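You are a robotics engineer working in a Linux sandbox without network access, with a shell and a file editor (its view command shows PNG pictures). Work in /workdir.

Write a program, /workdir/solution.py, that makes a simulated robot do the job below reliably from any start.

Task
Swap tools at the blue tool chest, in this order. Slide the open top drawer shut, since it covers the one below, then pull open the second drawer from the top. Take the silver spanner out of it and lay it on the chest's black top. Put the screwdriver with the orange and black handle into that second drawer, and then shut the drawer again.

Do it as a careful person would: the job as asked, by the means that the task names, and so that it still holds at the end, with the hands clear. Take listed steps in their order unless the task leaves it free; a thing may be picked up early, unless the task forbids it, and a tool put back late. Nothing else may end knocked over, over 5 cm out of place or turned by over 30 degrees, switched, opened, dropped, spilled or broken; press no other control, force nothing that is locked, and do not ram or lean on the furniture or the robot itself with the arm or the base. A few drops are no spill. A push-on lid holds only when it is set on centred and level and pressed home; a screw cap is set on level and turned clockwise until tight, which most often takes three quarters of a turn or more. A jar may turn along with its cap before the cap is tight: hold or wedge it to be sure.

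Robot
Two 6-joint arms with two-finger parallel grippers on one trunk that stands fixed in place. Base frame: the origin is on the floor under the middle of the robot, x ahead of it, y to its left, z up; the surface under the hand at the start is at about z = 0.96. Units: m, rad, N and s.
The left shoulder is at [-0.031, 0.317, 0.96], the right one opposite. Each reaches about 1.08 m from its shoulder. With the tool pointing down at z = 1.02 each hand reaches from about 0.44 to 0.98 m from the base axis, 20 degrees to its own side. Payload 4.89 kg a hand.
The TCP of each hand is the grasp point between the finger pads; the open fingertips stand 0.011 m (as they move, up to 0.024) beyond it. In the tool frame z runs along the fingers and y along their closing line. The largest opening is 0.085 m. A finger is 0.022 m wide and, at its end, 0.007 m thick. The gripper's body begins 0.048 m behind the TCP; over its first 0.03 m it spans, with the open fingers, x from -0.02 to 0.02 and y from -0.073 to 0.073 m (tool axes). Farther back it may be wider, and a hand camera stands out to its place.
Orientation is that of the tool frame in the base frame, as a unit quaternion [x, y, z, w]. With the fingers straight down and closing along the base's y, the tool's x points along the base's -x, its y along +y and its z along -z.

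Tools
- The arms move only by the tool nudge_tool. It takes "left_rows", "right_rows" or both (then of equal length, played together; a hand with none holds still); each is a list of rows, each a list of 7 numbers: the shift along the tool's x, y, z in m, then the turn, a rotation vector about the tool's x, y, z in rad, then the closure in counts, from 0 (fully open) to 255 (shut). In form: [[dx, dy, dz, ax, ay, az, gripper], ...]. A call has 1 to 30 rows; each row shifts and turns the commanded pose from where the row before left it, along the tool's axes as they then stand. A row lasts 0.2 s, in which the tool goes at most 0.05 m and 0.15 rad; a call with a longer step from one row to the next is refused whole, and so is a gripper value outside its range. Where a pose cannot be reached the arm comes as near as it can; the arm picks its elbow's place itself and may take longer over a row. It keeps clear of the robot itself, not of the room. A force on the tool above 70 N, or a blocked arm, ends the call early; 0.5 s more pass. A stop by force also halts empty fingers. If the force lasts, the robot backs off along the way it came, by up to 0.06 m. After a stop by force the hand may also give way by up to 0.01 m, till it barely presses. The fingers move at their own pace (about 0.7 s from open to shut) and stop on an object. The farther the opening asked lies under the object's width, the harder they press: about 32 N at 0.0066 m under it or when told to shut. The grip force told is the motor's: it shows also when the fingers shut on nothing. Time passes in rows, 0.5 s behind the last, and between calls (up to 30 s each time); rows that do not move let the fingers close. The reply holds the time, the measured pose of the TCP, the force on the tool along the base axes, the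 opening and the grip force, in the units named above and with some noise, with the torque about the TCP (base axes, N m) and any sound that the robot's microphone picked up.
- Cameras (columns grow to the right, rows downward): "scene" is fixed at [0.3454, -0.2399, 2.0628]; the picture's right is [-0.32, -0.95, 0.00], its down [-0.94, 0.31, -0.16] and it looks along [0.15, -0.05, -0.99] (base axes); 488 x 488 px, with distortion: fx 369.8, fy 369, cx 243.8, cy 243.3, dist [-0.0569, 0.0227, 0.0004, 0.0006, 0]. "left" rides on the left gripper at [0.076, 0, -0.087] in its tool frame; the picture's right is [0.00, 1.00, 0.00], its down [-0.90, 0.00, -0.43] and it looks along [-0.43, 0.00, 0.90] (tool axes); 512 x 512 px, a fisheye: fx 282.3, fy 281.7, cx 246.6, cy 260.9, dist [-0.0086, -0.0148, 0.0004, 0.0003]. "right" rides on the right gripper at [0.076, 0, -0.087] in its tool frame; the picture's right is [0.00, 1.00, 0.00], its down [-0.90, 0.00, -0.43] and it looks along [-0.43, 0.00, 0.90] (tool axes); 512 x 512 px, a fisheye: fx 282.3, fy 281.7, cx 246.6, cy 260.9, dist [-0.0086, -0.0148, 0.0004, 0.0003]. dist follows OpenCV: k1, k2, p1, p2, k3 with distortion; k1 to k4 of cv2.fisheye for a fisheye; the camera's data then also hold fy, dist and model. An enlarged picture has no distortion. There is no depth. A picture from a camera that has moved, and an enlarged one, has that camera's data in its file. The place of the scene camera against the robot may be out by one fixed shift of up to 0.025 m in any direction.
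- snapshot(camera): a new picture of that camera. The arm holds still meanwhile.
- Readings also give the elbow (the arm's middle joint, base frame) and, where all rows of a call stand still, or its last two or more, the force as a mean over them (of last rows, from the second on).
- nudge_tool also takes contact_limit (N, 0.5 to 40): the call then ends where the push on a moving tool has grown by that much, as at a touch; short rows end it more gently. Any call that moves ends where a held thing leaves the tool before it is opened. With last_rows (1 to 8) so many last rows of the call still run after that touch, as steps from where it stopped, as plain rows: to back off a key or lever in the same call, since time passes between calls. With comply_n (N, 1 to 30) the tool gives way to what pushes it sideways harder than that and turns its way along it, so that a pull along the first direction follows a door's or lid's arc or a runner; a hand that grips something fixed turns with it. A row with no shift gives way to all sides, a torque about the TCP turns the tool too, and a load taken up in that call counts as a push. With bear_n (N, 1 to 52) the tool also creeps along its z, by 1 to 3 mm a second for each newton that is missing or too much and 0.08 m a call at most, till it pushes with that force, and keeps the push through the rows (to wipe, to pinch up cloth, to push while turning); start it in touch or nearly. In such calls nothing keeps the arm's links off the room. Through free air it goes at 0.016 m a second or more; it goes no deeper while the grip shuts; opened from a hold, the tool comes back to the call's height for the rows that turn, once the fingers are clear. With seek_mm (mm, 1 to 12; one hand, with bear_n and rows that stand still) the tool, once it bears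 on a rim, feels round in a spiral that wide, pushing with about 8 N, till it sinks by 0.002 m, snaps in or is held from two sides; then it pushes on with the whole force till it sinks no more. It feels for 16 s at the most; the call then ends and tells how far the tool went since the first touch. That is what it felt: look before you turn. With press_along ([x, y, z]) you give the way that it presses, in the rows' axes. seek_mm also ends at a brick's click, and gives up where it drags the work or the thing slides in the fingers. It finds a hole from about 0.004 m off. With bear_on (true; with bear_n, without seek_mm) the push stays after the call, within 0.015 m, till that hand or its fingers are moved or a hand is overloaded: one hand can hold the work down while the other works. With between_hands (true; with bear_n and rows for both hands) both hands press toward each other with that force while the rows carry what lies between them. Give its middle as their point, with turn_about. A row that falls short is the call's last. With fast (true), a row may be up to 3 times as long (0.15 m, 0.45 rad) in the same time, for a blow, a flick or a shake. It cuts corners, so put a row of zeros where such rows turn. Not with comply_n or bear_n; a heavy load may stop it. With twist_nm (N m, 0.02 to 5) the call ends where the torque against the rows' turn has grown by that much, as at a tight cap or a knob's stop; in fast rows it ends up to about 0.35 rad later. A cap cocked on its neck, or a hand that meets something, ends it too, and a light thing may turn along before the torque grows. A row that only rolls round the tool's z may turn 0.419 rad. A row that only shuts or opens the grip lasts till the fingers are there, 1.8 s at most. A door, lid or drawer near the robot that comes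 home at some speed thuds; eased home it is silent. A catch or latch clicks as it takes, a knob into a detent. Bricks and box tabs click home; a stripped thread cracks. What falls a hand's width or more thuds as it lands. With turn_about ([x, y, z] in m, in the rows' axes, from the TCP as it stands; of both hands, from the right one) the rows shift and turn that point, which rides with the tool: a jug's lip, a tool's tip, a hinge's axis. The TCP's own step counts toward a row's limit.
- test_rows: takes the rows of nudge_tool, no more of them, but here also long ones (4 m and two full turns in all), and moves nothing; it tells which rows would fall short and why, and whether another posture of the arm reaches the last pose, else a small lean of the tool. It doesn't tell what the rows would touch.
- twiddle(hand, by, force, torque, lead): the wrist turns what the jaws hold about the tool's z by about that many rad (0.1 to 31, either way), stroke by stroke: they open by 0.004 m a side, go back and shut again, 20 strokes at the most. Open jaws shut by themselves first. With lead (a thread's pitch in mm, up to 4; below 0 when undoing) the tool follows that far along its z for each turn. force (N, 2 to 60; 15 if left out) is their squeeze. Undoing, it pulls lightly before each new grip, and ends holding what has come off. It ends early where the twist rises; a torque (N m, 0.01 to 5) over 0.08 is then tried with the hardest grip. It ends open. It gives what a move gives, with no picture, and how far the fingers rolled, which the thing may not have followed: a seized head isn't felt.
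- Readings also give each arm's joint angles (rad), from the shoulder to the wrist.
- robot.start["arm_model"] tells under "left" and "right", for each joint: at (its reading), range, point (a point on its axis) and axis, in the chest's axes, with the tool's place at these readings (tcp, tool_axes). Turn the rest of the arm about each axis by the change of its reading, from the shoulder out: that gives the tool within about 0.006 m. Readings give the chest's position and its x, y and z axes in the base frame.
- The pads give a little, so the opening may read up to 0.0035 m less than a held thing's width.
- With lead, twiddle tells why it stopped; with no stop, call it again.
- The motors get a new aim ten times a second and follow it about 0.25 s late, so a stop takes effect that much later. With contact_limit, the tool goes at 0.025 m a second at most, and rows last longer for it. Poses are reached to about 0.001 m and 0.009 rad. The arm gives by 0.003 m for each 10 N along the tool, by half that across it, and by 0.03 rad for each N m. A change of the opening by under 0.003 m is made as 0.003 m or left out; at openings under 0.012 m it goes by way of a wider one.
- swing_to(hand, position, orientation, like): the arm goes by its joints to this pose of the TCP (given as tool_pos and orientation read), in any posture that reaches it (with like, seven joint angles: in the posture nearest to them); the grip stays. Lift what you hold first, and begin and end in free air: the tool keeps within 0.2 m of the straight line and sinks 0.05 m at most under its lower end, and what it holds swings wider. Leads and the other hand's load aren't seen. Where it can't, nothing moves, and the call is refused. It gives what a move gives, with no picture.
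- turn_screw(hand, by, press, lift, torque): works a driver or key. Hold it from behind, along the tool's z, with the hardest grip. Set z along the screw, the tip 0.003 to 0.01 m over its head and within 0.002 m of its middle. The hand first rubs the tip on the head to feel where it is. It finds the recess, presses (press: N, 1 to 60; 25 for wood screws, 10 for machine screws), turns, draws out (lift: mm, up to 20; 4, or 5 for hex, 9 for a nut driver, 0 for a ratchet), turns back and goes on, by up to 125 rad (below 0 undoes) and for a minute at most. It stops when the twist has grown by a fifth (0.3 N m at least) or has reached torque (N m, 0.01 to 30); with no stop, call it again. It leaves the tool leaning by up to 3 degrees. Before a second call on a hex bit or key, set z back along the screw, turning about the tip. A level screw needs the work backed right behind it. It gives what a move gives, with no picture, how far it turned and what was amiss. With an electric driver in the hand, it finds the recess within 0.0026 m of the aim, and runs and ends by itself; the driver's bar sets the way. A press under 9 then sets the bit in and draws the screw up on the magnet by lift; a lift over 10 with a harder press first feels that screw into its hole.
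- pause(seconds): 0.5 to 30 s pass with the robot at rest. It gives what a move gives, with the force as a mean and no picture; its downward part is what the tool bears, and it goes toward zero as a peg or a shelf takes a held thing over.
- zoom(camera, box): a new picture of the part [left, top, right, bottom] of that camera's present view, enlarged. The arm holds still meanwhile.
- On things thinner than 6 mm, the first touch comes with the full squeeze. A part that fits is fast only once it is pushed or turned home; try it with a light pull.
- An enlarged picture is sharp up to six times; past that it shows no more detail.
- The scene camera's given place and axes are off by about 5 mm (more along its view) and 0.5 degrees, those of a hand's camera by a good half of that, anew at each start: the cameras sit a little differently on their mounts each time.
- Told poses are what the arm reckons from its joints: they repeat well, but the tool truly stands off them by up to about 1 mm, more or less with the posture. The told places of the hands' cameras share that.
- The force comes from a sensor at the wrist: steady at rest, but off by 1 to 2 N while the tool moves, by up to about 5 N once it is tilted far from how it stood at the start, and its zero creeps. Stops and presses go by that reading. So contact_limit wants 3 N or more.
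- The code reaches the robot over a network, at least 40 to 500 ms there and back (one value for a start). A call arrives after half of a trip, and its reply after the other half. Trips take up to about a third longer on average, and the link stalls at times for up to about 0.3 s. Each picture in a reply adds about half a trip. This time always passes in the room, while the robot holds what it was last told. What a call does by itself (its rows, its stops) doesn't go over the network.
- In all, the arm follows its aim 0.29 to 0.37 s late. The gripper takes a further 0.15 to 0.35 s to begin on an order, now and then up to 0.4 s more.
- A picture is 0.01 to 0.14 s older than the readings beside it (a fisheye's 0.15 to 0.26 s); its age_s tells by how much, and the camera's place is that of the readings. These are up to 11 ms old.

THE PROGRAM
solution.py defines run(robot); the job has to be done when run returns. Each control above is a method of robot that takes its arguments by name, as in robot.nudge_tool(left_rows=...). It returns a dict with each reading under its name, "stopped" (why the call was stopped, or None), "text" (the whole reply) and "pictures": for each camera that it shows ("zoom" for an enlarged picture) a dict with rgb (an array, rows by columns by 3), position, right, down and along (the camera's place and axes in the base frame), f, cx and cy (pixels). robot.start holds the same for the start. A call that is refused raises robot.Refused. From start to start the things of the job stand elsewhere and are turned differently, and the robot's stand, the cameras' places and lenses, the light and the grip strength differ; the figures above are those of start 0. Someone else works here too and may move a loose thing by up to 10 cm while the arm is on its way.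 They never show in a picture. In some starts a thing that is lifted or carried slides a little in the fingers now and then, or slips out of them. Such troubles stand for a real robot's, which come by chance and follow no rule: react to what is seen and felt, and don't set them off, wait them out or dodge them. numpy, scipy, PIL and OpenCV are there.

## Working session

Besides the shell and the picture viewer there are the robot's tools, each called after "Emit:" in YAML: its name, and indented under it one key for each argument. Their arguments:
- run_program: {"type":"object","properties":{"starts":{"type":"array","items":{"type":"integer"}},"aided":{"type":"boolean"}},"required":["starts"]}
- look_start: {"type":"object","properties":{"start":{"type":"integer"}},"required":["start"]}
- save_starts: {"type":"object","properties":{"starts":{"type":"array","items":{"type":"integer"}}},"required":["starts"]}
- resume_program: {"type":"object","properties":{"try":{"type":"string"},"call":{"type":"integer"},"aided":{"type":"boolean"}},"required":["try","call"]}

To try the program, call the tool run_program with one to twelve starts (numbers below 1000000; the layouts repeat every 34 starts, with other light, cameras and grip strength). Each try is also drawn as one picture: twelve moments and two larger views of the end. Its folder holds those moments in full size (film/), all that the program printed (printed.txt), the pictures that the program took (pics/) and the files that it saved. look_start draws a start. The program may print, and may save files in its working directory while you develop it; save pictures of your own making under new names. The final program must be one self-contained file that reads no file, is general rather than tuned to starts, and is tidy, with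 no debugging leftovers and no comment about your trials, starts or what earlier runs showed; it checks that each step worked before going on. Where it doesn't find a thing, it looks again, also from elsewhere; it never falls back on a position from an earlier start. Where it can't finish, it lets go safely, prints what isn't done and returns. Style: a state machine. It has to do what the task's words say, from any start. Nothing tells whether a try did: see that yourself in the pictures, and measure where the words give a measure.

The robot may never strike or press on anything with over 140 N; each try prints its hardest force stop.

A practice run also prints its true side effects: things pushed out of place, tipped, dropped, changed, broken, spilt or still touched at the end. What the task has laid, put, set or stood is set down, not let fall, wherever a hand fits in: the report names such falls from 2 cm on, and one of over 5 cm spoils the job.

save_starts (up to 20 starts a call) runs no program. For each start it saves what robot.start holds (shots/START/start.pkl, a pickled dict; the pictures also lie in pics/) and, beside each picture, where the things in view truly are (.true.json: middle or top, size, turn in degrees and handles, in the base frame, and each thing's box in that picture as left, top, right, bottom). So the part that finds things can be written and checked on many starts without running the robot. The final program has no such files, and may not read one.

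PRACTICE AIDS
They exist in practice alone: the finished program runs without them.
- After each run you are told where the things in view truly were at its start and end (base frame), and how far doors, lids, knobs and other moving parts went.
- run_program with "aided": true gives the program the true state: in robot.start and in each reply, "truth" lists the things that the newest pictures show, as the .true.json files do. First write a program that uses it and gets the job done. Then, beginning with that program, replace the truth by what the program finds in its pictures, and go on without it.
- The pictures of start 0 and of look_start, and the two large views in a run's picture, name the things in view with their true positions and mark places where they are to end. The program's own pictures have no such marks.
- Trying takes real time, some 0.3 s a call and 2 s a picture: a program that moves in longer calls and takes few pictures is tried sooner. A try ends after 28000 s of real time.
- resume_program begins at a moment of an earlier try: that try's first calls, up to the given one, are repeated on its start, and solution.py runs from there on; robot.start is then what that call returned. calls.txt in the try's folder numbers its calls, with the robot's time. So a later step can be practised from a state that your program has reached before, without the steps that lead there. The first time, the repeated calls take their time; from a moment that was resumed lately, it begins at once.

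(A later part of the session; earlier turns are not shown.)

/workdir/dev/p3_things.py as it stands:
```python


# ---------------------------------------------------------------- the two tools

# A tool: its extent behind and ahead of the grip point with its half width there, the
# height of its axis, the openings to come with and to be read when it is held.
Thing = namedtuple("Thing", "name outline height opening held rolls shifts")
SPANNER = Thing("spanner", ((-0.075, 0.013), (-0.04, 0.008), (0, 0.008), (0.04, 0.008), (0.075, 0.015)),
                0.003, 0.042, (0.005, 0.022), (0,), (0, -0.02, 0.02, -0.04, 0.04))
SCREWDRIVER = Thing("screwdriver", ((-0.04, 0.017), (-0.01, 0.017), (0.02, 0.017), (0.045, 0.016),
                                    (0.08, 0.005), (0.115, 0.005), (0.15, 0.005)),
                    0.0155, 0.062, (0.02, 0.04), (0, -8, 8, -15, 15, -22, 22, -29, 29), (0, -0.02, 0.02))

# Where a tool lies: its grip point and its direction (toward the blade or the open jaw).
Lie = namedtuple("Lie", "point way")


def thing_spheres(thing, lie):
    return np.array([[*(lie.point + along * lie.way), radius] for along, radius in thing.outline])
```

Emit:
run_program:
  starts: [1]
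  aided: true

```text
start 1: the program crashed; ended at 11 s after 9 calls; force stops 0; side effects: none; picture: runs/007_start1/film.png
truly, at the start (base frame, m): top tool chest drawer middle [0.699, 0.05, 0.872], slid to 0.12 (shut 0.0, open 0.375); tool chest top top [0.918, 0.05, 0.96], turned -90.0 degrees; cross screwdriver middle [0.8, 0.14, 0.975], turned 50.0 degrees; vice jaw middle [0.532, -0.58, 0.95], slid to -0.0 (shut 0.0, open 0.08)
truly, at the end (base frame, m): top tool chest drawer middle [0.699, 0.05, 0.872], slid to 0.12 (shut 0.0, open 0.375); tool chest top top [0.918, 0.05, 0.96], turned -90.0 degrees; cross screwdriver middle [0.8, 0.14, 0.975], turned 50.0 degrees
truly, parts that move: top tool chest drawer slides from 0 (shut) to 375 (open) mm: 120 at the start, 120 to 120 on the way, 120 at the end; vice jaw slides from 0 (shut) to 80 (open) mm: -0 at the start, -0 to -0 on the way, -0 at the end; vice screw bar turns from 0 (shut) to 200 (open) degrees: -0 at the start, -0 to -0 on the way, -0 at the end
state find_chest spanner 0.0
    2.3 r 6  [0.3598, -0.3395, 1.2795] F [0.2, 0.3, 0.0] w 0.0853 0.0 q [-0.19, -0.42, 1.53, 1.12, 1.57, -0.18]  
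    4.5 l 5  [0.3603, 0.3402, 1.2794] F [-0.5, 0.5, -0.1] w 0.0853 0.0 q [-0.19, -0.42, 1.53, 1.12, 1.57, -0.19]  
    9.3 r 13  [0.6616, 0.0613, 1.2782] F [0.6, 0.9, 0.0] w 0.0853 0.1 q [0.56, 0.59, 0.57, 1.49, 1.78, 0.53]  
    10.3 r 1  [0.6615, 0.061, 1.2785] F [0.8, 0.7, 0.1] w 0.0853 0.0 q [0.56, 0.58, 0.58, 1.49, 1.78, 0.53]  
Traceback (most recent call last):
  File "solution.py", line 960, in run
    Job(robot).run()
    ~~~~~~~~~~~~~~^^
  File "solution.py", line 646, in run
    state = state()
  File "solution.py", line 661, in find_chest
    views.append(cell.survey(cell.chest.at(0.06, 0, TOP_Z), 0.47, 38))
                 ~~~~~~~~~~~^^^^^^^^^^^^^^^^^^^^^^^^^^^^^^^^^^^^^^^^^
  File "solution.py", line 587, in survey
    return arm.look()
           ~~~~~~~~^^
  File "solution.py", line 972, in _look2
    _LOG.append(dict(clock=reply['clock'], side=self.side, eye=list(map(float, v.eye)), point=self.pose.point.tolist(), axes=self.pose.axes.tolist(), opening=self.opening,
                           ~~~~~^^^^^^^^^
KeyError: 'clock'
```

```bash
cd /workdir/dev; sed -i "s/clock=reply\['clock'\]/clock=self.cell.reading['clock']/" aid.py; cat p1_core.py p2_see.py p3_things.py p4_move.py p5_job.py aid.py trace.py > ../solution.py
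```

```text
(no output)
```

Emit:
run_program:
  starts: [1]
  aided: true

```text
start 1: the program ran to its end; ended at 190 s after 99 calls; force stops 0; side effects: none; picture: runs/008_start1/film.png
truly, at the start (base frame, m): top tool chest drawer middle [0.699, 0.05, 0.872], slid to 0.12 (shut 0.0, open 0.375); tool chest top top [0.918, 0.05, 0.96], turned -90.0 degrees; cross screwdriver middle [0.8, 0.14, 0.975], turned 50.0 degrees; vice jaw middle [0.532, -0.58, 0.95], slid to -0.0 (shut 0.0, open 0.08)
truly, at the end (base frame, m): top tool chest drawer middle [0.819, 0.05, 0.872], slid to -0.0 (shut 0.0, open 0.375); second tool chest drawer middle [0.819, 0.05, 0.779], slid to -0.0 (shut 0.0, open 0.375); spanner middle [0.846, -0.158, 0.964], turned 27.0 degrees; tool chest top top [0.918, 0.05, 0.96], turned -90.0 degrees; cross screwdriver middle [0.884, 0.165, 0.774], turned 65.0 degrees; vice screw bar middle [0.458, -0.58, 0.926], turned to -0.0 degrees (shut 0.0, open 200.0); vice jaw middle [0.532, -0.58, 0.95], slid to -0.0 (shut 0.0, open 0.08)
truly, parts that move: top tool chest drawer slides from 0 (shut) to 375 (open) mm: 120 at the start, 0 to 120 on the way, -0 at the end; vice jaw slides from 0 (shut) to 80 (open) mm: -0 at the start, -0 to -0 on the way, -0 at the end; vice screw bar turns from 0 (shut) to 200 (open) degrees: -0 at the start, -0 to -0 on the way, -0 at the end; fifth tool chest drawer slides from 0 (shut) to 375 (open) mm: 0 at the start, 0 to 0 on the way, 0 at the end; second tool chest drawer slides from 0 (shut) to 375 (open) mm: 348 at the start, 0 to 348 on the way, -0 at the end
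1, 1.01, 1.73, 1.57, 1.12]  
    134.4 l 1  [0.7695, 0.1033, 0.9829] F [-1.3, 0.8, 11.2] w 0.0332 25.7 q [0.25, 0.71, 1.0, 1.72, 1.57, 1.12]  
grip 0.0332
state carry screwdriver 134.4
    136.5 l 5  [0.7691, 0.1032, 1.0272] F [-0.2, -0.2, -0.9] w 0.0332 25.8 q [0.25, 0.7, 0.92, 1.61, 1.57, 1.12]  
    141.9 l 19  [0.515, 0.1226, 0.8319] F [-0.6, -0.2, -0.3] w 0.0332 25.8 q [0.33, 0.37, 2.0, 2.38, 1.57, 1.46]  
    144.8 l 1 5 [0.5148, 0.1223, 0.7916] F [-0.7, 0.1, -0.7] w 0.0332 26.0 q [0.33, 0.45, 2.03, 2.48, 1.57, 1.46]  
    147.0 l 13 4 [0.5149, 0.1221, 0.7819] F [-0.4, -0.4, 0.2] w 0.0332 25.5 q [0.33, 0.47, 2.03, 2.51, 1.57, 1.46] stopped in row 7 (left hand): the force on the tool changed by as much as was asked; the commanded pose now li 
short -7.608772334861818e-07 0.0332
    148.5 l 1  [0.5149, 0.1221, 0.7819] F [-0.2, 0.2, -0.1] w 0.0533 0.1 q [0.33, 0.47, 2.03, 2.51, 1.57, 1.46]  
    150.1 l 4  [0.5146, 0.1224, 0.8517] F [-0.6, -0.1, -0.6] w 0.0533 0.0 q [0.33, 0.34, 1.99, 2.33, 1.57, 1.46]  
    151.6 l 1  [0.5146, 0.1223, 0.8523] F [-0.8, -0.4, -0.3] w 0.0853 0.0 q [0.33, 0.33, 1.99, 2.33, 1.57, 1.46]  
    155.6 l 12  [0.5346, 0.0424, 1.0573] F [0.6, 0.2, 0.0] w 0.0853 0.0 q [0.42, 0.35, 1.35, 1.51, 1.5, 0.42]  
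    156.6 l 1  [0.5349, 0.0424, 1.0573] F [0.8, 0.2, -0.2] w 0.0853 0.0 q [0.42, 0.35, 1.35, 1.51, 1.5, 0.42]  
state shut_second screwdriver 156.6
    160.0 l 9  [0.2496, 0.0427, 0.8397] F [-3.6, -2.2, -0.7] w 0.0 22.1 q [1.04, 0.22, 2.47, 2.97, 2.02, 0.98]  
    171.4 l 7 40 [0.5123, 0.043, 0.8388] F [-7.6, -2.1, 0.5] w 0.0 22.1 q [0.58, 0.46, 2.13, 3.03, 1.85, 0.52]  
    172.6 l 2  [0.4781, 0.0428, 0.8387] F [-3.1, -1.7, -1.0] w 0.0 22.3 q [0.62, 0.43, 2.19, 3.06, 1.87, 0.56]  
state shut_second screwdriver 172.6
    173.9 l 1  [0.4772, 0.0427, 0.8389] F [-2.9, -1.9, -0.7] w 0.0 22.2 q [0.62, 0.43, 2.19, 3.06, 1.87, 0.56]  
    180.5 l 4 40 [0.6189, 0.0436, 0.8387] F [-3.7, -1.9, -0.3] w 0.0 22.6 q [0.48, 0.59, 1.9, 2.96, 1.81, 0.42]  ['heard: click']
    183.7 l 15 20 [0.6329, 0.0436, 0.8386] F [-4.5, -1.4, -0.5] w 0.0 22.6 q [0.47, 0.6, 1.87, 2.93, 1.8, 0.41] stopped in row 12 (left hand): the force on the tool changed by as much as was asked; the commanded pose now l 
    184.9 l 2  [0.5984, 0.0439, 0.8384] F [-3.1, -1.7, -0.7] w 0.0 22.4 q [0.49, 0.56, 1.95, 2.98, 1.81, 0.44]  
state finish screwdriver 184.9
    189.2 l 15  [0.3576, 0.3388, 1.2785] F [-0.6, -0.5, 0.0] w 0.0 22.5 q [-0.18, -0.43, 1.54, 1.12, 1.57, -0.18]
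```

```bash
cd /workdir; ls runs/008_start1; cut -c1-230 runs/008_start1/printed.txt
```

```text
calls.txt
film
film.png
pics
printed.txt
solution.py
views.json
state find_chest spanner 0.0
    2.3 r 6  [0.3598, -0.3395, 1.2795] F [0.2, 0.3, 0.0] w 0.0853 0.0 q [-0.19, -0.42, 1.53, 1.12, 1.57, -0.18]  
    4.5 l 5  [0.3603, 0.3402, 1.2794] F [-0.5, 0.5, -0.1] w 0.0853 0.0 q [-0.19, -0.42, 1.53, 1.12, 1.57, -0.19]  
    9.3 r 13  [0.6616, 0.0613, 1.2782] F [0.6, 0.9, 0.0] w 0.0853 0.1 q [0.56, 0.59, 0.57, 1.49, 1.78, 0.53]  
    10.3 r 1  [0.6615, 0.061, 1.2785] F [0.8, 0.7, 0.1] w 0.0853 0.0 q [0.56, 0.58, 0.58, 1.49, 1.78, 0.53]  
state shut_top spanner 10.3
    14.1 r 10  [0.4783, 0.0431, 0.9321] F [1.8, 0.9, -0.1] w 0.0 23.5 q [0.76, 0.35, 1.94, 2.69, 1.93, 0.68]  
    20.7 r 4 40 [0.6236, 0.0437, 0.9326] F [1.0, 1.3, 0.1] w 0.0 23.4 q [0.6, 0.54, 1.65, 2.63, 1.86, 0.53]  ['heard: click']
    23.5 r 15 20 [0.6328, 0.0433, 0.9335] F [0.3, 0.4, -0.4] w 0.0 22.6 q [0.59, 0.55, 1.62, 2.61, 1.85, 0.53] stopped in row 10 (right hand): the force on the tool changed by as much as was asked; the commanded pose now  
    24.7 r 2  [0.5986, 0.0435, 0.9329] F [1.9, 1.1, -0.3] w 0.0 23.9 q [0.62, 0.5, 1.71, 2.66, 1.87, 0.56]  
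state unlatch spanner 24.7
    30.5 r 23  [0.597, 0.0437, 0.8223] F [5.2, 3.1, -0.5] w 0.0549 0.0 q [0.76, 1.26, 1.55, 4.39, 2.33, -1.58]  
    33.8 r 2 8 [0.6571, 0.0435, 0.8232] F [5.3, 3.0, -0.8] w 0.0549 0.0 q [0.68, 1.29, 1.43, 4.3, 2.25, -1.57]  
    36.2 r 1  [0.6569, 0.0436, 0.8224] F [3.8, 3.1, -3.1] w 0.0232 28.8 q [0.68, 1.29, 1.43, 4.31, 2.25, -1.58]  
    38.6 r 7  [0.6402, 0.0438, 0.8225] F [13.3, 4.8, -5.1] w 0.0236 28.5 q [0.7, 1.28, 1.46, 4.33, 2.27, -1.58]  
    41.3 r 9  [0.5731, 0.0436, 0.8223] F [8.6, 4.8, -6.6] w 0.0232 28.6 q [0.79, 1.25, 1.58, 4.43, 2.36, -1.59]  
    44.0 r 1  [0.5732, 0.0437, 0.8211] F [5.9, 3.0, -0.7] w 0.0552 0.1 q [0.79, 1.26, 1.58, 4.43, 2.36, -1.59]  
    45.5 r 3  [0.5317, 0.0438, 0.8238] F [5.9, 3.3, -0.6] w 0.0552 0.0 q [0.85, 1.24, 1.65, 4.48, 2.41, -1.59]  
state draw_out spanner 45.5
    52.9 r 30  [0.5615, 0.0419, 1.0292] F [0.8, 0.2, -0.1] w 0.0 21.8 q [0.63, 0.34, 1.61, 2.29, 1.81, 0.6]  
    54.6 r 4  [0.6209, 0.042, 0.8923] F [0.8, 0.8, -0.2] w 0.0 22.3 q [0.58, 0.58, 1.64, 2.58, 1.79, 0.54]  
    57.5 r 2 6 [0.6419, 0.0424, 0.8454] F [1.1, 0.6, 0.2] w 0.0 21.9 q [0.56, 0.68, 1.61, 2.66, 1.79, 0.52]  
    69.5 r 7 40 [0.3629, 0.0425, 0.8479] F [5.8, -1.0, 1.9] w 0.0 19.5 q [0.89, 0.38, 2.12, 2.77, 1.89, 0.85]  
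    70.6 r 1  [0.3738, 0.0433, 0.8469] F [0.8, 0.4, -0.1] w 0.0 22.0 q [0.87, 0.39, 2.11, 2.77, 1.88, 0.83]  
    71.8 r 2  [0.3498, 0.0428, 0.902] F [1.3, 1.0, -0.7] w 0.0 21.8 q [0.91, 0.25, 2.09, 2.62, 1.89, 0.87]  
    74.5 r 7  [0.5364, 0.0419, 1.0566] F [0.5, -0.1, -0.4] w 0.0853 0.0 q [0.53, 0.48, 1.17, 1.47, 1.47, 0.52]  
    75.6 r 1  [0.536, 0.042, 1.0566] F [0.3, -0.2, -0.1] w 0.0853 0.1 q [0.53, 0.48, 1.17, 1.48, 1.47, 0.52]  
drawn [0.0, np.float64(0.34819291649171474)] 0.3340000000000003
state find_thing spanner 75.6
    77.3 r 1  [0.536, 0.042, 1.0566] F [0.1, -0.1, -0.1] w 0.0853 0.1 q [0.53, 0.48, 1.17, 1.48, 1.47, 0.52]  
    78.4 r 1  [0.536, 0.042, 1.0566] F [0.4, -0.4, -0.1] w 0.0853 0.0 q [0.53, 0.48, 1.17, 1.48, 1.47, 0.52]  
state grip spanner 78.4
    81.4 r 7  [0.4751, -0.1126, 0.8506] F [0.5, 0.2, 0.1] w 0.0425 0.0 q [0.37, 0.29, 2.06, 2.34, 1.56, -0.08]  
    82.4 r 1  [0.4753, -0.1123, 0.8508] F [0.5, 0.3, 0.0] w 0.0425 0.0 q [0.37, 0.29, 2.06, 2.34, 1.57, -0.08]  
    83.9 r 1  [0.4751, -0.1122, 0.8261] F [0.4, 0.2, 0.0] w 0.0425 0.1 q [0.37, 0.34, 2.08, 2.41, 1.57, -0.08]  
    86.4 r 1 5 [0.4748, -0.1119, 0.7898] F [0.2, 0.1, -0.1] w 0.0425 0.0 q [0.37, 0.41, 2.1, 2.51, 1.57, -0.08]  
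    88.6 r 11 4 [0.475, -0.1117, 0.7807] F [-0.4, -0.3, 0.5] w 0.0425 0.1 q [0.38, 0.43, 2.11, 2.53, 1.57, -0.08] stopped in row 7 (right hand): the force on the tool changed by as much as was asked; the commanded pose now l 
short -0.0007270691990836076
    89.7 r 1  [0.4751, -0.1116, 0.7818] F [-0.3, -0.2, 0.2] w 0.0425 0.0 q [0.37, 0.43, 2.11, 2.53, 1.57, -0.08]  
    91.3 r 1  [0.4752, -0.1117, 0.7827] F [0.3, -0.8, 2.3] w 0.0136 29.0 q [0.37, 0.43, 2.11, 2.53, 1.57, -0.08]  
grip 0.0136
state carry spanner 91.3
    93.4 r 6  [0.4754, -0.1124, 0.8316] F [0.4, -0.1, -1.3] w 0.0136 29.0 q [0.37, 0.32, 2.08, 2.4, 1.57, -0.08]  
    100.1 r 24  [0.848, -0.1583, 1.0343] F [0.4, -0.1, -0.9] w 0.0136 28.5 q [0.16, 0.9, 0.54, 1.43, 1.57, -0.3]  
    103.0 r 2 5 [0.8476, -0.1585, 0.9945] F [0.1, -0.1, -0.3] w 0.0136 28.8 q [0.16, 0.88, 0.67, 1.55, 1.57, -0.3]  
    105.5 r 13 4 [0.8478, -0.1586, 0.984] F [-0.3, -0.3, 0.0] w 0.0136 28.8 q [0.16, 0.88, 0.7, 1.58, 1.57, -0.3] stopped in row 9 (right hand): the force on the tool changed by as much as was asked; the commanded pose now l 
short 0.00030620470334123033 0.0136
    107.0 r 1  [0.8478, -0.1586, 0.984] F [0.2, -0.1, -0.2] w 0.0335 0.0 q [0.16, 0.88, 0.7, 1.57, 1.57, -0.3]  
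    108.7 r 4  [0.8477, -0.1583, 1.0533] F [0.5, 0.3, -0.2] w 0.0335 0.0 q [0.16, 0.91, 0.47, 1.38, 1.57, -0.3]  
    110.5 r 1  [0.8477, -0.1582, 1.0536] F [0.0, -0.4, -0.5] w 0.0853 0.0 q [0.16, 0.91, 0.47, 1.37, 1.57, -0.3]  
state find_thing screwdriver 110.5
    113.7 r 8  [0.7239, 0.0429, 1.2463] F [1.3, 0.7, -0.3] w 0.0853 0.1 q [0.5, 0.68, 0.52, 1.54, 1.76, 0.48]  
    114.8 r 1  [0.7238, 0.0431, 1.2465] F [1.1, 0.5, 0.1] w 0.0853 0.0 q [0.5, 0.68, 0.52, 1.54, 1.75, 0.47]  
state grip screwdriver 114.8
    119.2 r 14  [0.3578, -0.338, 1.2784] F [-0.1, -0.4, -0.4] w 0.0853 0.0 q [-0.18, -0.43, 1.54, 1.12, 1.57, -0.18]  
    123.1 l 14  [0.7706, 0.1032, 1.0491] F [-0.4, -0.1, -0.4] w 0.0623 0.1 q [0.25, 0.7, 0.85, 1.55, 1.57, 1.12]  
    124.1 l 1  [0.7695, 0.1033, 1.0487] F [-0.4, -0.2, -0.2] w 0.0623 0.0 q [0.25, 0.7, 0.86, 1.56, 1.57, 1.12]  
    125.6 l 1  [0.7694, 0.1035, 1.0239] F [-0.6, 0.1, -0.1] w 0.0623 0.0 q [0.25, 0.7, 0.92, 1.62, 1.57, 1.12]  
    128.0 l 1 5 [0.7695, 0.1035, 0.9886] F [-0.5, -0.1, -0.1] w 0.0623 0.1 q [0.25, 0.71, 1.0, 1.71, 1.57, 1.12]  
    130.6 l 11 4 [0.7697, 0.1031, 0.9782] F [-0.4, -0.3, 0.8] w 0.0623 0.1 q [0.25, 0.71, 1.01, 1.73, 1.57, 1.12] stopped in row 9 (left hand): the force on the tool changed by as much as was asked; the commanded pose now li 
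short -0.00043487193748037445
    131.6 l 1  [0.7697, 0.1031, 0.9782] F [-0.1, -0.4, 2.2] w 0.0623 0.2 q [0.25, 0.71, 1.01, 1.73, 1.57, 1.12]  
    134.4 l 1  [0.7695, 0.1033, 0.9829] F [-1.3, 0.8, 11.2] w 0.0332 25.7 q [0.25, 0.71, 1.0, 1.72, 1.57, 1.12]  
grip 0.0332
state carry screwdriver 134.4
    136.5 l 5  [0.7691, 0.1032, 1.0272] F [-0.2, -0.2, -0.9] w 0.0332 25.8 q [0.25, 0.7, 0.92, 1.61, 1.57, 1.12]  
    141.9 l 19  [0.515, 0.1226, 0.8319] F [-0.6, -0.2, -0.3] w 0.0332 25.8 q [0.33, 0.37, 2.0, 2.38, 1.57, 1.46]  
    144.8 l 1 5 [0.5148, 0.1223, 0.7916] F [-0.7, 0.1, -0.7] w 0.0332 26.0 q [0.33, 0.45, 2.03, 2.48, 1.57, 1.46]  
    147.0 l 13 4 [0.5149, 0.1221, 0.7819] F [-0.4, -0.4, 0.2] w 0.0332 25.5 q [0.33, 0.47, 2.03, 2.51, 1.57, 1.46] stopped in row 7 (left hand): the force on the tool changed by as much as was asked; the commanded pose now li 
short -7.608772334861818e-07 0.0332
    148.5 l 1  [0.5149, 0.1221, 0.7819] F [-0.2, 0.2, -0.1] w 0.0533 0.1 q [0.33, 0.47, 2.03, 2.51, 1.57, 1.46]  
    150.1 l 4  [0.5146, 0.1224, 0.8517] F [-0.6, -0.1, -0.6] w 0.0533 0.0 q [0.33, 0.34, 1.99, 2.33, 1.57, 1.46]  
    151.6 l 1  [0.5146, 0.1223, 0.8523] F [-0.8, -0.4, -0.3] w 0.0853 0.0 q [0.33, 0.33, 1.99, 2.33, 1.57, 1.46]  
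    155.6 l 12  [0.5346, 0.0424, 1.0573] F [0.6, 0.2, 0.0] w 0.0853 0.0 q [0.42, 0.35, 1.35, 1.51, 1.5, 0.42]  
    156.6 l 1  [0.5349, 0.0424, 1.0573] F [0.8, 0.2, -0.2] w 0.0853 0.0 q [0.42, 0.35, 1.35, 1.51, 1.5, 0.42]  
state shut_second screwdriver 156.6
    160.0 l 9  [0.2496, 0.0427, 0.8397] F [-3.6, -2.2, -0.7] w 0.0 22.1 q [1.04, 0.22, 2.47, 2.97, 2.02, 0.98]  
    171.4 l 7 40 [0.5123, 0.043, 0.8388] F [-7.6, -2.1, 0.5] w 0.0 22.1 q [0.58, 0.46, 2.13, 3.03, 1.85, 0.52]  
    172.6 l 2  [0.4781, 0.0428, 0.8387] F [-3.1, -1.7, -1.0] w 0.0 22.3 q [0.62, 0.43, 2.19, 3.06, 1.87, 0.56]  
state shut_second screwdriver 172.6
    173.9 l 1  [0.4772, 0.0427, 0.8389] F [-2.9, -1.9, -0.7] w 0.0 22.2 q [0.62, 0.43, 2.19, 3.06, 1.87, 0.56]  
    180.5 l 4 40 [0.6189, 0.0436, 0.8387] F [-3.7, -1.9, -0.3] w 0.0 22.6 q [0.48, 0.59, 1.9, 2.96, 1.81, 0.42]  ['heard: click']
    183.7 l 15 20 [0.6329, 0.0436, 0.8386] F [-4.5, -1.4, -0.5] w 0.0 22.6 q [0.47, 0.6, 1.87, 2.93, 1.8, 0.41] stopped in row 12 (left hand): the force on the tool changed by as much as was asked; the commanded pose now l 
    184.9 l 2  [0.5984, 0.0439, 0.8384] F [-3.1, -1.7, -0.7] w 0.0 22.4 q [0.49, 0.56, 1.95, 2.98, 1.81, 0.44]  
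state finish screwdriver 184.9
    189.2 l 15  [0.3576, 0.3388, 1.2785] F [-0.6, -0.5, 0.0] w 0.0 22.5 q [-0.18, -0.43, 1.54, 1.12, 1.57, -0.18]  
```

```bash
cd /workdir; ls; ls dev runs; wc -l dev/*.py; cat dev/p1_core.py
```

```text
dev
pics
runs
shots
solution.py
start0
dev:
aid.py
base.py
e1.py
e2.py
e3.py
kin.py
ortho.py
p1_core.py
p2_see.py
p3_things.py
p4_move.py
p5_job.py
reach.py
rim.py
sheet.py
t_chest.py
trace.py
tri.py

runs:
003_start6
004_start1
005_start1
006_start1
007_start1
008_start1
   26 dev/aid.py
   57 dev/base.py
   15 dev/e1.py
   21 dev/e2.py
   27 dev/e3.py
   36 dev/kin.py
   17 dev/ortho.py
  224 dev/p1_core.py
  123 dev/p2_see.py
   19 dev/p3_things.py
  228 dev/p4_move.py
  366 dev/p5_job.py
   25 dev/reach.py
   32 dev/rim.py
    9 dev/sheet.py
   14 dev/t_chest.py
   17 dev/trace.py
   34 dev/tri.py
 1290 total
"""Swap the spanner and the screwdriver at the blue tool chest.

A state machine (class Job) shuts the top drawer, opens the second one, moves the
spanner to the top and the screwdriver into the drawer, and shuts the drawer again.
Things are found in the pictures, heights and stops are felt with the wrist sensor,
and every move is first checked against a model of the arm and of the chest.
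"""
import heapq
import itertools
import math
from collections import namedtuple

import cv2
import numpy as np
from scipy.optimize import minimize
from scipy.spatial.transform import Rotation

UP = np.array([0.0, 0.0, 1.0])

# The build of the chest, in its own frame: u runs out of its front, v along its
# width, z up from the floor; the origin lies under the middle of the top.
TOP_Z = 0.96
RIM_Z = 0.972
RIM_INNER = (0.222, 0.332)
BODY = (0.230, 0.340)
PANEL_U = (0.213, 0.227)        # back and face of a shut drawer's front panel
PANEL_V = 0.313
PULL_U = 0.261                  # face of a shut drawer's pull
PULL_V = 0.292
PULL_HEIGHT = 0.0235
PULL_Z = (0.917, 0.8235)        # middles of the top and of the second pull
PANEL_Z = (0.933, 0.8395)       # upper edges of their front panels
FLOOR_Z = 0.759                 # the second drawer's liner
WALL_Z = 0.822                  # upper edge of its side walls
INSIDE_V = 0.298
TRAVEL = 0.375

# The robot's mounting plate and camera pole, as boxes in the base frame.
PLATE = ((-0.12, -0.55, 0.75), (0.16, 0.55, 0.80))
POLE = ((-0.11, -0.03, 0.80), (-0.05, 0.03, 2.0))
FULL_OPENING = 0.085
CAMERA = np.array([0.076, 0.0, -0.087])     # a hand camera in its tool frame

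Pose = namedtuple("Pose", "point axes")


class Trouble(Exception):
    """A step did not work out."""


# ---------------------------------------------------------------- geometry

def unit(vector):
    vector = np.asarray(vector, float)
    return vector / np.linalg.norm(vector)


def cross(a, b):
    return np.array([a[1] * b[2] - a[2] * b[1], a[2] * b[0] - a[0] * b[2], a[0] * b[1] - a[1] * b[0]])


def turn(axis, angle):
    return Rotation.from_rotvec(np.asarray(axis, float) * angle).as_matrix()


def turn_between(axes_a, axes_b):
    """Rotation vector, in the first axes, that leads to the second."""
    return Rotation.from_matrix(axes_a.T @ axes_b).as_rotvec()


def tool_axes(fingers, camera_side):
    """Tool orientation with z along `fingers` and x as near as can be to `camera_side`."""
    z = unit(fingers)
    x = unit(camera_side - z * (z @ camera_side))
    return np.column_stack([x, cross(z, x), z])


def shifted(pose, shift):
    return Pose(pose.point + shift, pose.axes)


def box_distances(points, boxes):
    """Distance of each point from the nearest box; below zero inside one."""
    beyond = np.maximum(boxes[None, :, 0] - points[:, None], points[:, None] - boxes[None, :, 1])
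    outside = np.linalg.norm(np.maximum(beyond, 0), axis=2)
    return (outside + np.minimum(beyond.max(axis=2), 0)).min(axis=1)


def sphere_chain(start, end, radius, count):
    return np.column_stack([np.linspace(start, end, count), np.full(count, radius)])


class Chest:
    """Where the chest stands and how far its two upper drawers are out."""

    def __init__(self, x, y, heading):
        self.origin = np.array([x, y, 0.0])
        self.heading = heading
        self.axes = turn(UP, heading)
        self.out, self.side = self.axes[:, 0], self.axes[:, 1]
        self.drawn = [0.0, 0.0]

    def at(self, u, v, z):
        return self.to_base(np.array([u, v, z], float))

    def to_base(self, points):
        return points @ self.axes.T + self.origin

    def to_local(self, points):
        return (points - self.origin) @ self.axes

    def boxes(self, sunk=0.0):
        """The chest's parts as boxes; `sunk` lowers the two surfaces that things lie on."""
        (depth, width), (rim_u, rim_v) = BODY, RIM_INNER
        top, second = self.drawn
        parts = [((-depth, -width, 0), (depth, width, TOP_Z - sunk)),
                 ((rim_u, -width, 0.9), (depth, width, RIM_Z)),
                 ((-depth, -width, 0.9), (-rim_u, width, RIM_Z)),
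                 ((-depth, rim_v, 0.9), (depth, width, RIM_Z)),
                 ((-depth, -width, 0.9), (depth, -rim_v, RIM_Z)),
                 ((0, -PULL_V, 0), (PULL_U, PULL_V, FLOOR_Z - 0.015)),
                 ((0, -PANEL_V, PANEL_Z[1]), (PANEL_U[1] + top, PANEL_V, PANEL_Z[0])),
                 ((0, -PANEL_V, 0.74), (PANEL_U[1] + second, PANEL_V, FLOOR_Z - sunk)),
                 ((PANEL_U[0] + second, -PANEL_V, 0.74), (PANEL_U[1] + second, PANEL_V, PANEL_Z[1])),
                 ((0, INSIDE_V, 0.74), (PANEL_U[1] + second, PANEL_V, WALL_Z)),
                 ((0, -PANEL_V, 0.74), (PANEL_U[1] + second, -INSIDE_V, WALL_Z))]
        for drawn, z in zip(self.drawn, PULL_Z):
            parts.append(((PANEL_U[1] + drawn, -PULL_V, z - PULL_HEIGHT / 2),
                          (PULL_U + drawn, PULL_V, z + PULL_HEIGHT / 2)))
        return np.array(parts, float)

    def free_travel(self):
        """How far the second drawer can come out and still stay clear of the robot's plate."""
        front = np.array([[PANEL_U[1], v, FLOOR_Z] for v in np.linspace(-PANEL_V, PANEL_V, 64)])
        for drawn in np.arange(0.0, TRAVEL - 0.02, 0.005):
            if box_distances(self.to_base(front) + drawn * self.out, np.array([PLATE])).min() < 0.015:
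                break
        return drawn


# ---------------------------------------------------------------- the hand and the arm

def link_swing(opening):
    """Angle of a finger's link from the tool's axis."""
    return math.asin((opening / 2 - 0.0057) / 0.0575)


def tip_reach(opening):
    """How far the fingertips stand beyond the TCP."""
    return 0.0575 * math.cos(link_swing(opening)) - 0.033


def finger_outline(opening):
    """A finger from its tip to its root, as (half width in x, y, z, radius) in the tool frame."""
    y, z = opening / 2, tip_reach(opening)
    crank = 0.579 - link_swing(opening)
    knuckle = np.array([y + 0.0245, z - 0.051])
    root = np.array([0.0306 + 0.0317 * math.cos(crank), -0.083 + 0.0317 * math.sin(crank)])
    return [(0.007, y + 0.004, z - 0.004, 0.004), (0.007, y + 0.004, z - 0.015, 0.005),
            (0.007, y + 0.007, z - 0.028, 0.007), (0.013, y + 0.008, z - 0.044, 0.007),
            (0.007, *knuckle, 0.007), (0.007, *(knuckle + root) / 2, 0.008), (0.007, *root, 0.009)]


def hand_spheres(opening):
    """Spheres (x, y, z, radius) in the tool frame that cover gripper, camera and flange."""
    fingers = [(a * x, b * y, z, radius)
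               for x, y, z, radius in finger_outline(opening) for a in (-1, 1) for b in (-1, 1)]
    body = [(0, 0.015, -0.088, 0.031), (0, -0.015, -0.088, 0.031), (0, 0, -0.115, 0.04),
            (0, 0, -0.15, 0.045), (0, 0, -0.195, 0.045), (-0.043, 0, -0.14, 0.02),
            (0.082, 0, -0.1, 0.026), (0.05, 0, -0.115, 0.018)]
    return np.array(fingers + body)


class ArmModel:
    """Kinematics of one arm in its elbow-up posture; the left arm mirrors the right."""

    def __init__(self, start, side):
        model = start["arm_model"][side]
        chest = np.array(start["chest position"])
        points = np.array(model["point"]) + chest
        axes = np.array(model["axis"])
        self.mirror = np.array([1.0, -1.0 if side == "left" else 1.0, 1.0])
        self.shoulder = points[0] * self.mirror
        self.upper = np.linalg.norm(cross(points[3] - points[1], axes[1]))
        self.fore = np.linalg.norm(cross(points[4] - points[3], axes[1]))
        self.offset = abs((points[5] - points[0]) @ axes[1])
        self.wrist = abs((points[6] - points[5]) @ axes[5])
        self.tool = abs((np.array(model["tcp"]) + chest - points[5]) @ axes[6])
        self.limits = np.delete(np.array(model["range"]), 2, axis=0)

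    def solve(self, pose):
        """Joint angles and spheres along the links for a pose; None if it is out of reach."""
        x, z = pose.axes[:, 0] * self.mirror, pose.axes[:, 2] * self.mirror
        centre = pose.point * self.mirror - self.tool * z
        dx, dy, height = centre - self.shoulder
        if math.hypot(dx, dy) < self.offset + 0.03:
            return None
        radius = math.sqrt(dx * dx + dy * dy - self.offset ** 2)
        pan = math.atan2(dy, dx) - math.atan2(self.offset, radius)
        ahead = np.array([math.cos(pan), math.sin(pan), 0.0])
        across = cross(UP, ahead)
        if abs(z @ across) > 0.97:
            return None
        link = unit(cross(z, across))
        far, high = radius - self.wrist * (link @ ahead), height - self.wrist * link[2]
        bend = (far * far + high * high - self.upper ** 2 - self.fore ** 2) / (2 * self.upper * self.fore)
        if abs(bend) > 1:
            return None
        bend = math.acos(bend)
        lift = math.atan2(far, high) - math.atan2(self.fore * math.sin(bend), self.upper + self.fore * math.cos(bend))
        joints = np.array([pan, lift, bend, lift + bend - math.atan2(-link[2], link @ ahead),
                           math.acos(z @ across), math.atan2(-x @ cross(z, link), -x @ link)])
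        elbow = self.shoulder + self.upper * (math.sin(lift) * ahead + math.cos(lift) * UP)
        first = self.shoulder + far * ahead + high * UP
        spheres = np.vstack([sphere_chain(elbow, first, 0.052, 7),
                             sphere_chain(elbow, elbow + self.offset * across, 0.075, 2),
                             sphere_chain(first, centre - self.wrist * link, 0.06, 3),
                             sphere_chain(centre - 0.5 * self.wrist * link, centre, 0.06, 2)])
        spheres[:, :3] *= self.mirror
        return joints, spheres

    def margin(self, joints):
        """Angle left to the nearest joint limit, or to the stretched elbow."""
        return min((joints - self.limits[:, 0]).min(), (self.limits[:, 1] - joints).min(), joints[2] - 0.15)
```

```bash
cd /workdir; cat dev/p2_see.py dev/p3_things.py dev/aid.py dev/trace.py
```

```text
# ---------------------------------------------------------------- pictures

class View:
    """One picture with its camera, and the pixels that the camera's own hand leaves free."""

    def __init__(self, picture, hand=None, opening=FULL_OPENING):
        self.picture = picture
        self.eye = np.array(picture["position"], float)
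        self.axes = np.column_stack([picture["right"], picture["down"], picture["along"]])
        self.rgb = picture["rgb"].astype(np.float32)
        red, _, blue = cv2.split(cv2.GaussianBlur(self.rgb, (0, 0), 0.6))
        self.blue = np.clip((blue - red) / (blue + red + 20), -0.05, 0.45)
        self.free = np.ones(self.blue.shape, np.float32)
        if hand is not None:
            self.free *= ~self.covered(hand, opening)

    def pixels(self, points):
        x, y, z = np.moveaxis((points - self.eye) @ self.axes, -1, 0)
        k = self.picture["dist"]
        if self.picture["model"] == "fisheye":
            off = np.hypot(x, y) + 1e-9
            t = np.minimum(np.arctan2(off, z), 1.5)
            scale = t * (1 + k[0] * t ** 2 + k[1] * t ** 4 + k[2] * t ** 6 + k[3] * t ** 8) / off
            a, b = x * scale, y * scale
        else:
            x, y = x / np.maximum(z, 1e-3), y / np.maximum(z, 1e-3)
            r = x * x + y * y
            scale = 1 + k[0] * r + k[1] * r ** 2 + k[4] * r ** 3
            a = x * scale + 2 * k[2] * x * y + k[3] * (r + 2 * x * x)
            b = y * scale + 2 * k[3] * x * y + k[2] * (r + 2 * y * y)
        return (self.picture["cx"] + self.picture["f"] * a).astype(np.float32), \
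               (self.picture["cy"] + self.picture["fy"] * b).astype(np.float32)

    def covered(self, hand, opening):
        """Pixels behind the gripper or outside the fisheye's circle."""
        outline = np.array(finger_outline(opening)[:5])
        finger = np.vstack([np.linspace(a, b, 5) for a, b in zip(outline, outline[1:])])
        spheres = [(a * x, b * y, z, radius) for x, y, z, radius in finger for a in (-1, 0, 1) for b in (-1, 1)]
        spheres = np.array(spheres + [(0.02, y, -0.066, 0.004) for y in np.linspace(-0.04, 0.04, 21)])
        centres = hand.point + spheres[:, :3] @ hand.axes.T
        radii = self.picture["f"] * (spheres[:, 3] + 0.005) / np.linalg.norm(centres - self.eye, axis=1)
        mask = np.zeros(self.blue.shape, np.uint8)
        for column, row, radius in zip(*self.pixels(centres), radii):
            cv2.circle(mask, (int(column), int(row)), int(radius), 1, -1)
        rows, columns = np.indices(mask.shape)
        rim = np.hypot(columns - self.picture["cx"], rows - self.picture["cy"]) > 0.98 * self.picture["f"]
        return (np.maximum.accumulate(mask, axis=0) > 0) | rim

    def sample(self, image, points):
        """The image's values at a grid of points in the room, and which of them are in view."""
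        columns, rows = self.pixels(points)
        return (cv2.remap(image, columns, rows, cv2.INTER_LINEAR),
                cv2.remap(self.free, columns, rows, cv2.INTER_LINEAR) > 0.99)

    def blue_step(self, points, shift):
        """How much bluer the picture is at points + shift than at points - shift."""
        (high, seen_high), (low, seen_low) = (self.sample(self.blue, points + s) for s in (shift, -shift))
        return (high - low) * (seen_high & seen_low)


def level_grid(first, second, z):
    a, b = np.meshgrid(first, second, indexing="ij")
    return np.stack([a, b, np.full(a.shape, z)], axis=-1)


def rim_sides(view, chest):
    """For the four sides of the top, how clearly the view shows blue rim outside black mat."""
    eye = chest.to_local(view.eye)
    points, shifts = np.zeros((4, 60, 3)), np.zeros((4, 60, 3))
    for side, (axis, sign) in enumerate(itertools.product((0, 1), (1, -1))):
        points[side, :, axis] = sign * RIM_INNER[axis]
        points[side, :, 1 - axis] = np.linspace(-0.96, 0.96, 60) * RIM_INNER[1 - axis]
        points[side, :, 2] = RIM_Z if sign * eye[axis] > RIM_INNER[axis] else TOP_Z
        shifts[side, :, axis] = sign * 0.004
    return view.blue_step(chest.to_base(points), shifts @ chest.axes.T).mean(axis=1)


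def spot_chest(view):
    """The chest's rough place: where a blue frame of the rim's size best fits the view."""
    cell, size = 0.008, 57
    xs, ys = np.arange(-0.3, 1.8, cell), np.arange(-1.5, 1.5, cell)
    blue, _ = view.sample(view.blue, level_grid(xs, ys, RIM_Z))
    lines = cv2.GaussianBlur(cv2.morphologyEx(blue, cv2.MORPH_TOPHAT, np.ones((7, 7))), (0, 0), 1.0)
    corners = np.array([[1, 1], [1, -1], [-1, -1], [-1, 1]]) * np.array(BODY) * 0.99
    fits = []
    for heading in np.radians(np.arange(0, 180, 2)):
        frame = np.zeros((2 * size + 1,) * 2, np.float32)
        outline = size + (corners @ turn(UP, heading)[:2, :2].T)[:, ::-1] / cell
        cv2.polylines(frame, [np.round(outline).astype(np.int32)], True, 1.0)
        _, score, _, (column, row) = cv2.minMaxLoc(cv2.filter2D(lines, -1, frame / frame.sum()))
        fits.append((score, xs[row], ys[column], heading))
    _, x, y, heading = max(fits)
    faces_robot = x * math.cos(heading) + y * math.sin(heading) < 0
    return Chest(x, y, heading if faces_robot else heading + math.pi)


def fit_chest(views, guess):
    """The chest's place near a guess that fits the views best, and how clear each side is there."""
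    def placed(change):
        return Chest(*guess.at(change[0], change[1], 0)[:2], guess.heading + change[2] / BODY[1])

    def misfit(change):
        return -sum(rim_sides(view, placed(change)).sum() for view in views)

    steps = np.arange(-0.04, 0.041, 0.008)
    change = np.array(min(itertools.product(steps, steps, (-0.007, 0, 0.007)), key=misfit))
    simplex = change + np.vstack([np.zeros(3), 0.004 * np.eye(3)])
    chest = placed(minimize(misfit, change, method="Nelder-Mead",
                            options=dict(initial_simplex=simplex, xatol=2e-4, fatol=1e-4)).x)
    return chest, np.max([rim_sides(view, chest) for view in views], axis=0)


def see_drawer(view, chest, index):
    """How far a drawer is out, from the blue edge of its front over its dark inside; else None."""
    drawn = np.arange(0.03, TRAVEL + 0.02, 0.001)
    edge = chest.to_base(level_grid(PANEL_U[0] + drawn, np.linspace(-0.27, 0.27, 55), PANEL_Z[index]))
    step = view.blue_step(edge, 0.005 * chest.out).mean(axis=1)
    if step.max() < 0.1:
        return None
    innermost = np.argmax(step > 0.5 * step.max())
    return float(drawn[innermost + step[innermost:innermost + 15].argmax()])


# ---------------------------------------------------------------- the two tools

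# A tool: its extent behind and ahead of the grip point with its half width there, the
# height of its axis, the openings to come with and to be read when it is held.
Thing = namedtuple("Thing", "name outline height opening held rolls shifts")
SPANNER = Thing("spanner", ((-0.075, 0.013), (-0.04, 0.008), (0, 0.008), (0.04, 0.008), (0.075, 0.015)),
                0.003, 0.042, (0.005, 0.022), (0,), (0, -0.02, 0.02, -0.04, 0.04))
SCREWDRIVER = Thing("screwdriver", ((-0.04, 0.017), (-0.01, 0.017), (0.02, 0.017), (0.045, 0.016),
                                    (0.08, 0.005), (0.115, 0.005), (0.15, 0.005)),
                    0.0155, 0.062, (0.02, 0.04), (0, -8, 8, -15, 15, -22, 22, -29, 29), (0, -0.02, 0.02))

# Where a tool lies: its grip point and its direction (toward the blade or the open jaw).
Lie = namedtuple("Lie", "point way")


def thing_spheres(thing, lie):
    return np.array([[*(lie.point + along * lie.way), radius] for along, radius in thing.outline])


import json
_LOG = []
def _truth(reply):
    return {t['name']: t for t in reply.get('truth', [])}
_look = Arm.look
def _look2(self):
    reply = self.cell.robot.snapshot(camera=self.side)
    v = View(reply["pictures"][self.side], self.pose, min(self.opening, FULL_OPENING)); v.truth = _truth(reply)
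    c = self.cell.chest
    _LOG.append(dict(clock=self.cell.reading['clock'], side=self.side, eye=list(map(float, v.eye)), point=self.pose.point.tolist(), axes=self.pose.axes.tolist(), opening=self.opening,
                     chest=[float(c.origin[0]), float(c.origin[1]), float(c.heading)] + [float(d) for d in c.drawn] if c else None, truth=v.truth, held=len(self.load) > 0))
    json.dump(_LOG, open('views.json', 'w'))
    return v
Arm.look = _look2
def see_things(view, chest):
    out = {}
    for thing, name, shift in ((SPANNER, 'spanner', 0), (SCREWDRIVER, 'cross screwdriver', 0.009)):
        t = view.truth.get(name)
        if t:
            way = np.array([math.cos(math.radians(t['yaw'])), math.sin(math.radians(t['yaw'])), 0])
            p = np.array(t['handles'][0]) + shift * way
            p[2] = (TOP_Z if p[2] > 0.9 else FLOOR_Z) + thing.height
            out[thing] = Lie(p, way)
    return out


_nudge = Cell.nudge
def _nudge2(self, **a):
    r = _nudge(self, **a); l = self.reading
    for h in ('left', 'right'):
        if h + '_rows' in a:
            extra = [x for x in l['text'].split('\n') if not x.startswith(('left', 'right', 'chest', 'clock', 'stopped'))]
            print('   ', l['clock'], h[0], len(a[h + '_rows']), a.get('contact_limit', ''), l[h + '_tool_pos'], 'F', l[h + '_contact_force'], 'w', l[h + '_gripper_width'], l[h + '_grip_force'], 'q', np.round(np.delete(l[h + '_joint angles'], 2), 2).tolist(), (r or '')[:110], extra or '')
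    return r
Cell.nudge = _nudge2
_agrees = Arm.agrees
def _agrees2(self, corners):
    r = _agrees(self, corners)
    if not r: print('    disagrees', self.side, [c.point.round(3).tolist() for c in corners], self.cell.robot.test_rows(**{self.side + "_rows": self.rows(self.path([self.aim] + corners, step=0.4, turn_step=1.0))})['text'])
    return r
Arm.agrees = _agrees2
```

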